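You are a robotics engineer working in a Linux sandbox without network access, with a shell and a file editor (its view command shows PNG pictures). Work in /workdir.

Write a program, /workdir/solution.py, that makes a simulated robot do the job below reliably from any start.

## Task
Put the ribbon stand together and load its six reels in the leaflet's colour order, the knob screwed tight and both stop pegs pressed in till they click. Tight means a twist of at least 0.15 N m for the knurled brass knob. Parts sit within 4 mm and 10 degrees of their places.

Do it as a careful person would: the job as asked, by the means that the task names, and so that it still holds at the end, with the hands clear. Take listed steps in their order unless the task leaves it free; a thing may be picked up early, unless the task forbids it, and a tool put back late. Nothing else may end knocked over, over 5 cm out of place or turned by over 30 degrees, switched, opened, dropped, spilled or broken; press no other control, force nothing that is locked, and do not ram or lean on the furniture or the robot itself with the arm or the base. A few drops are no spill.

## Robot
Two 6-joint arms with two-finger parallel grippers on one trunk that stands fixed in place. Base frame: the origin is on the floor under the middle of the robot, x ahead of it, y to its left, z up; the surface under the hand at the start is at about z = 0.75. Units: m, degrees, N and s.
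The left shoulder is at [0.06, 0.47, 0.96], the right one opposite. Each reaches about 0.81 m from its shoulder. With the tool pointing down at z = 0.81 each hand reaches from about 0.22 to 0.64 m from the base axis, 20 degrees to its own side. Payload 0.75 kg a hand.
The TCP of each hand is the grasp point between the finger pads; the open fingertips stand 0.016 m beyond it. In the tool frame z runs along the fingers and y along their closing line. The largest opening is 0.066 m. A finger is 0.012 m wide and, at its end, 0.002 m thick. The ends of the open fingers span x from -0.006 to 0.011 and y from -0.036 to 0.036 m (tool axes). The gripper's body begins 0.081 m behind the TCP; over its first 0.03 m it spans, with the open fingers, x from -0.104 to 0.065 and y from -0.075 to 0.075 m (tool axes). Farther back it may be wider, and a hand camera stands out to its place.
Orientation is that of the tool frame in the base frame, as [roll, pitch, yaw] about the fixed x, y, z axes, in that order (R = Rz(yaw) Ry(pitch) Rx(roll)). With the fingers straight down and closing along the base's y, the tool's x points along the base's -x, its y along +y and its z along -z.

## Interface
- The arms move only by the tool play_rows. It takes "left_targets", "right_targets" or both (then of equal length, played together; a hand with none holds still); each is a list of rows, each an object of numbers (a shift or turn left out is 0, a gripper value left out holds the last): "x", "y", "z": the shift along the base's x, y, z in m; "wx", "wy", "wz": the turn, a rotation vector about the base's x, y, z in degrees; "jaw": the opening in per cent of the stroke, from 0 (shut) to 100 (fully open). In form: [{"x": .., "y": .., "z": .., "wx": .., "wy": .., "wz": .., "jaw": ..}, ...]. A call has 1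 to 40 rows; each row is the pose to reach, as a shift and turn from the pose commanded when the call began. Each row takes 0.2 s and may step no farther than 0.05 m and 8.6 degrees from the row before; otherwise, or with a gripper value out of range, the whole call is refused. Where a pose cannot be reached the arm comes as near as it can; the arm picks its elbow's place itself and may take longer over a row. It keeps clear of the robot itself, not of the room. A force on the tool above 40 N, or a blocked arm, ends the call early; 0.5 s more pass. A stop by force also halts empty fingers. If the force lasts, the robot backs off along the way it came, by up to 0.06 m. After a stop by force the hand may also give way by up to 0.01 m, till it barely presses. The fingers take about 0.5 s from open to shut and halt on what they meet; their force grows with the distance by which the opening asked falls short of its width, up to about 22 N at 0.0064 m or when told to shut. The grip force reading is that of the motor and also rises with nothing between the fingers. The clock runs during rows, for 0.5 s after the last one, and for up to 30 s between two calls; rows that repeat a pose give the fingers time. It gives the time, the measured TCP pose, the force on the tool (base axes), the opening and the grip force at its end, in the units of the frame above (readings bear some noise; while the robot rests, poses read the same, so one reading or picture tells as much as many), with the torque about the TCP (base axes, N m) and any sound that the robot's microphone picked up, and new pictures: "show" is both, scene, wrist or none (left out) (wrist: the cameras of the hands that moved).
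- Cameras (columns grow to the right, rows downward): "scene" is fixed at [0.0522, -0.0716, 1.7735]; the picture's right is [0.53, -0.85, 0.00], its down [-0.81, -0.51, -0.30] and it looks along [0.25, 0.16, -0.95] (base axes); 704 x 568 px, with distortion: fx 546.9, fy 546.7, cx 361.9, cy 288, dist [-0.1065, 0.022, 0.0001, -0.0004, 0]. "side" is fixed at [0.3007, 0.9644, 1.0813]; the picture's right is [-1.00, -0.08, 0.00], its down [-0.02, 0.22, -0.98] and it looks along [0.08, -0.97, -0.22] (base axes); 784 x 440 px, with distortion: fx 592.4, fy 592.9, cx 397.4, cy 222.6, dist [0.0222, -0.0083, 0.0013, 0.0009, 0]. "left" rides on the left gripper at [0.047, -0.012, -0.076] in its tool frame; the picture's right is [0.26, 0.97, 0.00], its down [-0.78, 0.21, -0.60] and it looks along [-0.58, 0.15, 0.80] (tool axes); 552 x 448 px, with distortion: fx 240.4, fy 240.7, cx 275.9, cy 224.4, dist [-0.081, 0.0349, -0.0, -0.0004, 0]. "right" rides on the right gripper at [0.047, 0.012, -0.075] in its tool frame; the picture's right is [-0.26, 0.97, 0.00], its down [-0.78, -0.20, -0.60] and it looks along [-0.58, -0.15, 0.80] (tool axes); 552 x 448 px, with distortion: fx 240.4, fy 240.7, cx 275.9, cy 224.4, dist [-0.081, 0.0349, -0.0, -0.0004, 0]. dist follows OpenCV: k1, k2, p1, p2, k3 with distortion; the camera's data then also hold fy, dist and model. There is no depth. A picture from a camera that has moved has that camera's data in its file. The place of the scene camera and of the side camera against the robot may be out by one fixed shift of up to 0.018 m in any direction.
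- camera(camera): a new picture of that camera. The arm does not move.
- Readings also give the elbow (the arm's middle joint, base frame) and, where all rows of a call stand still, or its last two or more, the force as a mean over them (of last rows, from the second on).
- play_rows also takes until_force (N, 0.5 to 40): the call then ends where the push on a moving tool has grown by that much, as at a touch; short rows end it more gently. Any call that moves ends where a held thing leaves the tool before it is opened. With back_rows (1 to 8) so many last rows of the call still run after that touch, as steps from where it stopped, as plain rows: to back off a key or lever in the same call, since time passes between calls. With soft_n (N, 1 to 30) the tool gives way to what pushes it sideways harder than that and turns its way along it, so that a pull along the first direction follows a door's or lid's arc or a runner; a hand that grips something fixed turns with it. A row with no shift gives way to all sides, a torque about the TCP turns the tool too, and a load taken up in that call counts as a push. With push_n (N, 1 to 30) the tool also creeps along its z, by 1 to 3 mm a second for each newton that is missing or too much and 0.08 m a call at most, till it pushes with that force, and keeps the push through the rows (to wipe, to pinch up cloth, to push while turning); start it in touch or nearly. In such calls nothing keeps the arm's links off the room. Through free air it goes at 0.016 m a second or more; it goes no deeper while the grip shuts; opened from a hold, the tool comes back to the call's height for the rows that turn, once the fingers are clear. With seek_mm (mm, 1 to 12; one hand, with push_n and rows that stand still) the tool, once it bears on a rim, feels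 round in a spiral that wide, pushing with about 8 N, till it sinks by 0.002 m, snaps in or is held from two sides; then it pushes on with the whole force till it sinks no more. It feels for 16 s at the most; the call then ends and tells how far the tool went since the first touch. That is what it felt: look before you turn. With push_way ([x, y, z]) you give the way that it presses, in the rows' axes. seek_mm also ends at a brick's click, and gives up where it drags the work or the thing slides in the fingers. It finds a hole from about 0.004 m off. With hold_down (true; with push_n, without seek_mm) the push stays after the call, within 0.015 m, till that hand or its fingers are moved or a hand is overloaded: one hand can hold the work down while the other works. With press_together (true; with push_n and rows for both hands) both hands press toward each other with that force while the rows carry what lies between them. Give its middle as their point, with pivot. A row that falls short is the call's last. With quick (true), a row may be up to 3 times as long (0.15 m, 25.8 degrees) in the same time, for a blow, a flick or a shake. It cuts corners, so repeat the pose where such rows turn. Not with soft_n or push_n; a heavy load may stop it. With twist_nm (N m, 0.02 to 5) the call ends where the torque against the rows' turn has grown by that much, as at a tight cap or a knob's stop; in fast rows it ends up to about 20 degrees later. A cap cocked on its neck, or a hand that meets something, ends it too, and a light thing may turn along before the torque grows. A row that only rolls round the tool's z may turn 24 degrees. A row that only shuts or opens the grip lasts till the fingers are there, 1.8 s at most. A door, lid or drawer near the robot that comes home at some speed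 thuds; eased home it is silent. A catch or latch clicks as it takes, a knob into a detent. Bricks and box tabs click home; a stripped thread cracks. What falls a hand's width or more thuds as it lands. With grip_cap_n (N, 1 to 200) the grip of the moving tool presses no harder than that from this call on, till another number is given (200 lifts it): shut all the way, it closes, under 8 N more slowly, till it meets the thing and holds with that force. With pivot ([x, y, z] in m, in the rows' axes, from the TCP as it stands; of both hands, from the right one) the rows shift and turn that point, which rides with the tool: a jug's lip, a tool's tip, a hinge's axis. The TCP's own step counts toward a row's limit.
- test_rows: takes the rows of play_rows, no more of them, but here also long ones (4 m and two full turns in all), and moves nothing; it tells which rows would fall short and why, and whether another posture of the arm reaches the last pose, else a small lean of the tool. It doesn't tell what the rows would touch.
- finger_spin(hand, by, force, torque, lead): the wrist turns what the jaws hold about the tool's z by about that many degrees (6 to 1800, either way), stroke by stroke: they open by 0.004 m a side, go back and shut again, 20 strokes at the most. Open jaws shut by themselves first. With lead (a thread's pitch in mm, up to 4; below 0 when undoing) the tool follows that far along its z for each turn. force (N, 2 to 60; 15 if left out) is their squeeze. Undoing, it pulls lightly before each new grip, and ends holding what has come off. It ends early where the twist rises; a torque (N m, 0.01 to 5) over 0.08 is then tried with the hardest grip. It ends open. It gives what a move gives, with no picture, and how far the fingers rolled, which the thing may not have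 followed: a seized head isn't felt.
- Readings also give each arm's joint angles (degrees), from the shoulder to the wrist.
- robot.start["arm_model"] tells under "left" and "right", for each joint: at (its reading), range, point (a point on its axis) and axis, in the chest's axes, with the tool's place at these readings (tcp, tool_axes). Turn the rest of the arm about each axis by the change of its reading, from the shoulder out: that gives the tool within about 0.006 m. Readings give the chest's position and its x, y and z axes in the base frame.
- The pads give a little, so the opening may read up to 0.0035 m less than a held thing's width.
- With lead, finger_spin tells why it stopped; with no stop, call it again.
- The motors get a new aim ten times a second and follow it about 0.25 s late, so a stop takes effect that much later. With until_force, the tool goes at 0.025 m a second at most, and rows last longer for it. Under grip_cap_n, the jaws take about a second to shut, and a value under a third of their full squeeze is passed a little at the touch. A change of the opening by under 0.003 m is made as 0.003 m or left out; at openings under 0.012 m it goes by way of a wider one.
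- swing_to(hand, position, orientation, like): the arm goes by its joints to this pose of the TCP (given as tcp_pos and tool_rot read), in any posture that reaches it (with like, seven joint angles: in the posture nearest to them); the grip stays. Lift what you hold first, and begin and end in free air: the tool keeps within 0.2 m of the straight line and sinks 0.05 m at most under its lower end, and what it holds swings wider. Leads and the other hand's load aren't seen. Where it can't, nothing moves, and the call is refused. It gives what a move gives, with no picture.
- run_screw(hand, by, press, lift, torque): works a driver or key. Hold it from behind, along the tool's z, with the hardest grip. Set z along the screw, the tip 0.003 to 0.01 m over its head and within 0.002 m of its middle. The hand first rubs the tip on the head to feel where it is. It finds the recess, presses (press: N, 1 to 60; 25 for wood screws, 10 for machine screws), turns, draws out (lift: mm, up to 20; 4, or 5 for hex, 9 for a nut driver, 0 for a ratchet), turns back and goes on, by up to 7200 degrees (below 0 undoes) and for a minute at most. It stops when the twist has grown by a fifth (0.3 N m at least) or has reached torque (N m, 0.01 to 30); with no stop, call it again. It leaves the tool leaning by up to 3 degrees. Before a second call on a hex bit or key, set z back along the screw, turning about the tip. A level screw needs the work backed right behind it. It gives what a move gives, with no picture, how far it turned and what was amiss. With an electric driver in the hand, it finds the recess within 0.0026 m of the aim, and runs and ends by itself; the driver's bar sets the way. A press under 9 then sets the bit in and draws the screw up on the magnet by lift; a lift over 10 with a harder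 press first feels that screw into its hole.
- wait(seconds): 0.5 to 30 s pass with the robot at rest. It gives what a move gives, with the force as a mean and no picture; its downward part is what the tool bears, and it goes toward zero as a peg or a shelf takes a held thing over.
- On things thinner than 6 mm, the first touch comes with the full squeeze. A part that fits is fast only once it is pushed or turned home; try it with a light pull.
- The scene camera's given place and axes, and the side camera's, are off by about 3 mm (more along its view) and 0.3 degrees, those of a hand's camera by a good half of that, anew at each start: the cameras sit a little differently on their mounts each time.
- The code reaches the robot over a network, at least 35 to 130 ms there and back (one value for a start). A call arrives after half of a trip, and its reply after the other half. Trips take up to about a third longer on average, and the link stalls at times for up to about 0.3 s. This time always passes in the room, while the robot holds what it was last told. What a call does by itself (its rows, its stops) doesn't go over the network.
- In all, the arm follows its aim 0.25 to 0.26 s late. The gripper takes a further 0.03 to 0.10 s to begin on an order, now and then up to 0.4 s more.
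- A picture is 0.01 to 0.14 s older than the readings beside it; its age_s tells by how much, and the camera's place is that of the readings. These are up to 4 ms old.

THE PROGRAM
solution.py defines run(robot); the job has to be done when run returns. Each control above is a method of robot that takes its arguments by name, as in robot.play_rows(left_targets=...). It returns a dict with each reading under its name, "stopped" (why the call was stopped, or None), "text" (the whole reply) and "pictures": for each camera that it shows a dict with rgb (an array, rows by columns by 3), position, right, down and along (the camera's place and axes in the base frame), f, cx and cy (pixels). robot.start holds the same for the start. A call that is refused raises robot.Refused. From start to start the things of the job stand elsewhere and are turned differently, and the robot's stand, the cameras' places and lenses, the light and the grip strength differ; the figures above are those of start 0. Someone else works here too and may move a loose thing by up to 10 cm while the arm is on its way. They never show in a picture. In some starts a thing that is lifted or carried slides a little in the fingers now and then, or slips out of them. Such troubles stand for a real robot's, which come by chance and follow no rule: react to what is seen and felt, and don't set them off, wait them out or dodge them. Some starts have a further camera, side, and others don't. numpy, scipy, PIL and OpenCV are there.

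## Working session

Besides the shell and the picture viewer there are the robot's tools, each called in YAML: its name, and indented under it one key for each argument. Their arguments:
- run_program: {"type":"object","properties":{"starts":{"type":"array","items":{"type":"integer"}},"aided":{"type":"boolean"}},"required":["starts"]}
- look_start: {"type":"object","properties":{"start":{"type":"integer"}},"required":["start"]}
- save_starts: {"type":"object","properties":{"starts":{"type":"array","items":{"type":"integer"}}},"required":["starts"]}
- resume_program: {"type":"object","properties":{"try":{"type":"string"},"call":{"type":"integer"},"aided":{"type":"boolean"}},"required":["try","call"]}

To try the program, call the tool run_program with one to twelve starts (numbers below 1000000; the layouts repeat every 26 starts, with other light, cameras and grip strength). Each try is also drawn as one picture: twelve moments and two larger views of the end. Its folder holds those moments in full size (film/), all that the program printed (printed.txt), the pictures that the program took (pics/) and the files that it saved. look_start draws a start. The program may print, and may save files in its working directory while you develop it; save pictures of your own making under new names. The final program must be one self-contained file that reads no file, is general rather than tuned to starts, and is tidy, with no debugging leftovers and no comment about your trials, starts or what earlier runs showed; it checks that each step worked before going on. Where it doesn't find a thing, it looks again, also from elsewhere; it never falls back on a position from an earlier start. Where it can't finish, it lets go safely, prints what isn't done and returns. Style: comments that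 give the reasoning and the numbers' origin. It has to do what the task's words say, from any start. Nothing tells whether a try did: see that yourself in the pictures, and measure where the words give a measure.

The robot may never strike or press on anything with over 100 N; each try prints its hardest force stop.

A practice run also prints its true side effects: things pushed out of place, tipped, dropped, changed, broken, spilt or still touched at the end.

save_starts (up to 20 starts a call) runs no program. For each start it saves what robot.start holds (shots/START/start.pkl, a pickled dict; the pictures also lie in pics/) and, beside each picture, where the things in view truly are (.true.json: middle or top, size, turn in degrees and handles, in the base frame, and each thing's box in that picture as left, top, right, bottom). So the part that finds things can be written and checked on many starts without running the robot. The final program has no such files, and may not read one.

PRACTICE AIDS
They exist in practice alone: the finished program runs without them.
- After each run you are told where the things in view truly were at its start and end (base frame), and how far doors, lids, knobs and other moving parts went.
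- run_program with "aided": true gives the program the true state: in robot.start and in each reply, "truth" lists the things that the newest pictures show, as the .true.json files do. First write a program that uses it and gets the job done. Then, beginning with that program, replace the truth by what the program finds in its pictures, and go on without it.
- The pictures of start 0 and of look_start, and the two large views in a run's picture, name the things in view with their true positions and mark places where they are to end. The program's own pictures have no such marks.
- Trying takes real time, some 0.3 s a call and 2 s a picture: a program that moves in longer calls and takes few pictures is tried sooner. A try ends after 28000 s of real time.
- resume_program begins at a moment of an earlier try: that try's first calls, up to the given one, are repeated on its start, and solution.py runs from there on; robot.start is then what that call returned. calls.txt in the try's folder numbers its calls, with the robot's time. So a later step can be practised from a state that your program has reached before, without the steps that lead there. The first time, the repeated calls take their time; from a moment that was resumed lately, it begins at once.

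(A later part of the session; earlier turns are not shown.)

View /workdir/v/a.png

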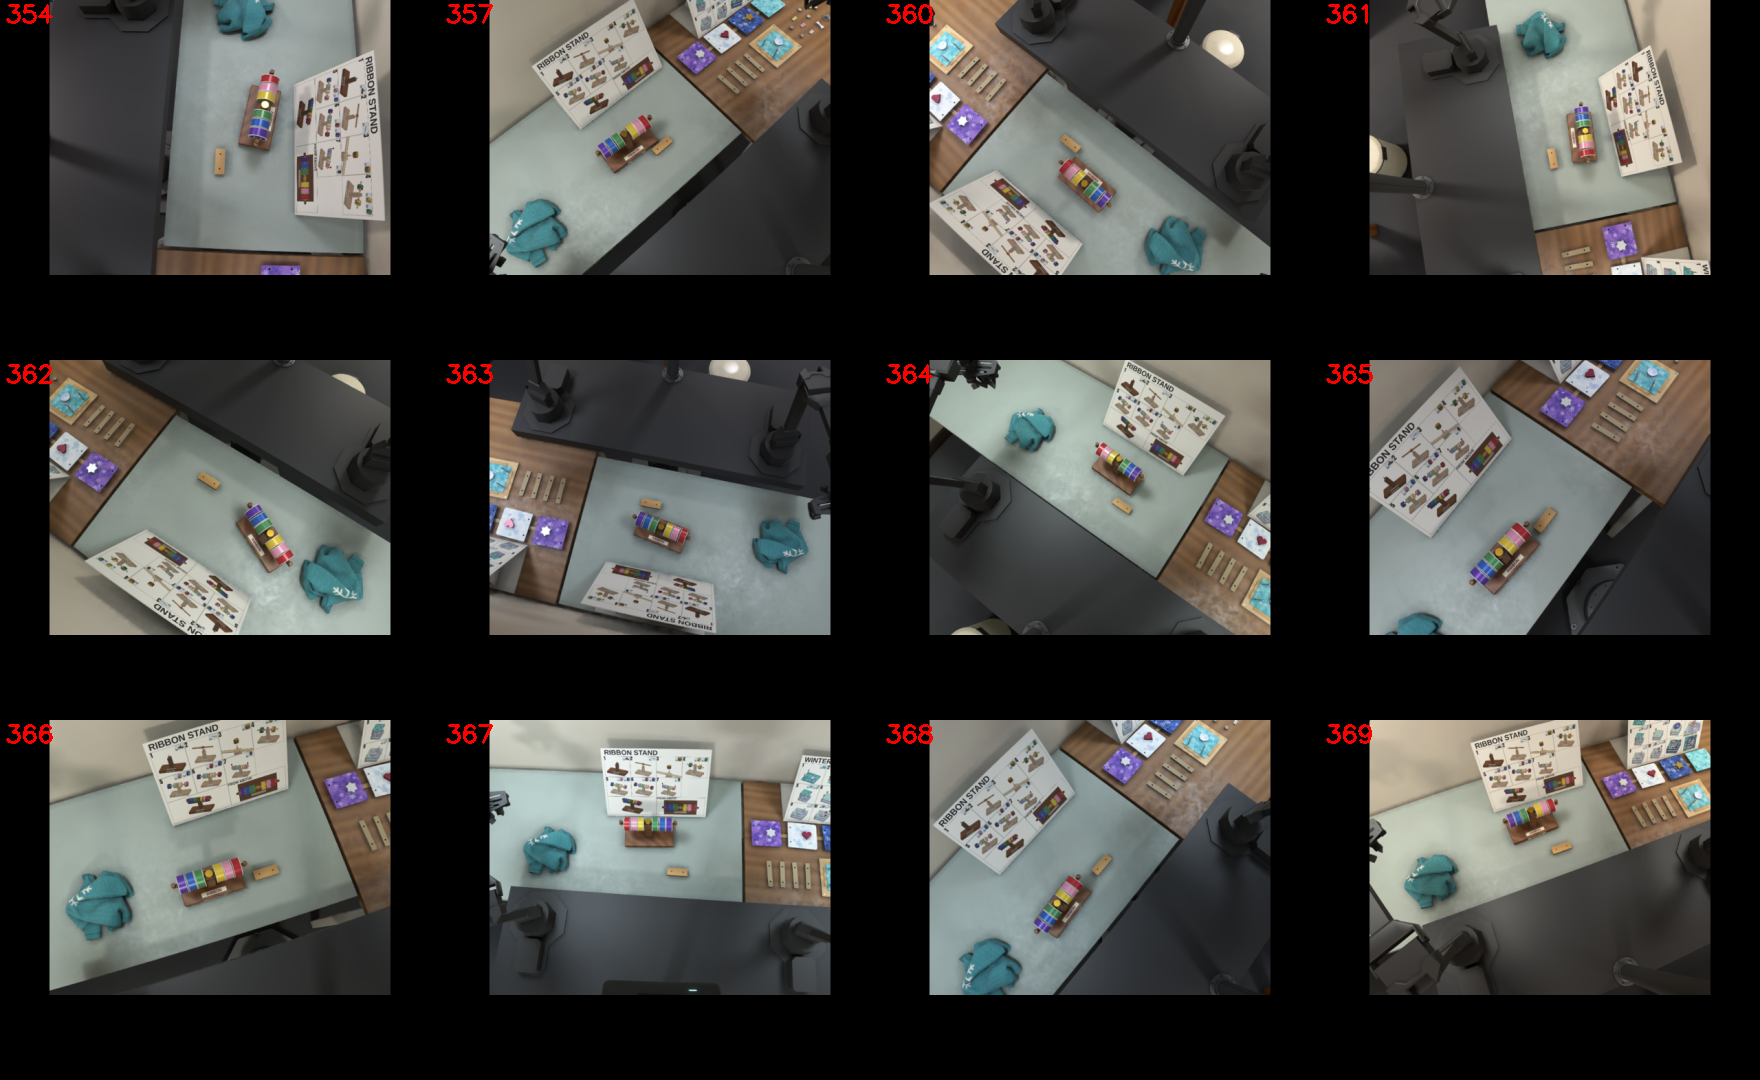

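```bash
cd /workdir; python3 - <<'EOF'
import cv2, numpy as np
def tile(run,n,cam):
    im=cv2.imread(f'runs/078_start{run}/pics/{n}_{cam}.png')[40:300,140:440].copy(); cv2.putText(im,f'{run}/{n}',(5,20),0,0.6,(0,0,255),2); return im
a=[tile(376,n,'left') for n in (859,886,891,915,940)]
b=[tile(377,n,'left') for n in (706,727,757,801)]+[tile(377,830,'right')]
cv2.imwrite('v/a.png',np.vstack([np.hstack(a),np.hstack(b)]))
EOF
awk '$1>=755{printf "%s:%s%s ", $1, $2, ($4=="swing_to"?"":$4=="camera"?"C":"P")}' runs/078_start377/calls.txt | cut -c1-1500
```

```text
755:1104.3P 756:1105.1 757:1106.5P 758:1109.0P 759:1113.8P 760:1116.0P 761:1116.0C 762:1121.2P 763:1123.3P 764:1123.4C 765:1125.5P 766:1126.4 767:1127.2 768:1127.3C 769:1128.7P 770:1129.5 771:1130.3 772:1131.9P 773:1134.1P 774:1134.1C 775:1139.0P 776:1143.8P 777:1146.6P 778:1146.7C 779:1148.1P 780:1148.9 781:1149.8 782:1149.8C 783:1151.1P 784:1152.0 785:1152.8 786:1153.5 787:1154.3 788:1155.1 789:1155.9 790:1156.7 791:1157.4 792:1158.6P 793:1159.5 794:1160.3 795:1161.2 796:1162.0 797:1162.8 798:1163.7 799:1164.5 800:1165.3 801:1166.1 802:1167.0 803:1167.7 804:1168.5 805:1169.3 806:1170.2P 807:1171.1 808:1171.9 809:1172.7 810:1173.5 811:1174.3 812:1175.2P 813:1176.1 814:1176.9 815:1177.7 816:1178.4 817:1179.2 818:1180.0 819:1181.2P 820:1182.0 821:1182.8 822:1183.6 823:1184.4 824:1185.2 825:1186.1P 826:1187.0 827:1187.8 828:1188.6 829:1189.5 830:1190.3 831:1191.1 832:1191.9 833:1192.8 834:1193.5 835:1194.3 836:1195.1 837:1196.0P 838:1196.9 839:1197.7 840:1198.5 841:1199.4 842:1200.2 843:1201.0 844:1201.8 845:1202.7 846:1203.5 847:1204.3 848:1205.1 849:1205.8 850:1206.6 851:1207.7P 852:1208.5 853:1209.3 854:1210.1 855:1210.9 856:1211.7 857:1212.5 858:1213.2 859:1214.0 860:1214.8 861:1215.6 862:1216.3 863:1217.1 864:1217.9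 865:1219.3P 866:1221.1P 867:1226.0P 868:1228.2P 869:1228.3C 870:1228.6C 
```

View /workdir/v/a.png

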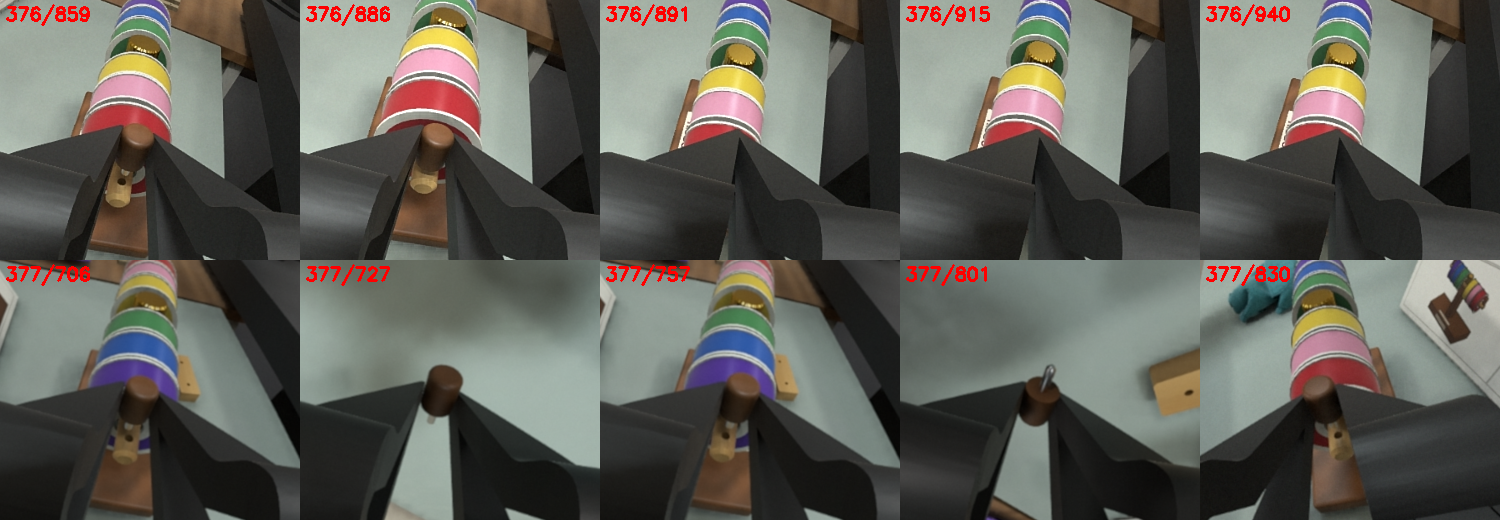

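```bash
cd /workdir; cmp solution.py runs/078_start381/solution.py && echo "same file as last run"; python3 -m py_compile solution.py && echo compiles; grep -n -i -E "open\(|pickle|imwrite|imread|truth|debug|TODO|start [0-9]|trial" solution.py; grep -n "print(" solution.py; grep -n -E "^(import|from) " solution.py | wc -l; cat runs/07[78]_start*/printed.txt | grep -v ^Done | sed -E 's/^[^:]*: //; s/(green|yellow|blue|pink|purple|red) //' | sort | uniq -c; grep -l "^Done" runs/07[78]_start*/printed.txt | wc -l
```

```text
same file as last run
compiles
2754:                print(f"{name}: {trouble}")
2801:        print(trouble)
2805:        print("Done: the stand is together, loaded and pegged.")
2807:        print("Not done:", ", ".join(step.name for step in steps) if steps else "all of the job")
13
      1 the knob is not where it was
      2 the knob lies on another face
      1 the left hand does not get to the stop peg
      2 the reel does not go onto the bar
      7 the reel is not where it was
      2 the stop peg does not click
      2 the stop peg does not meet the stand
24
```

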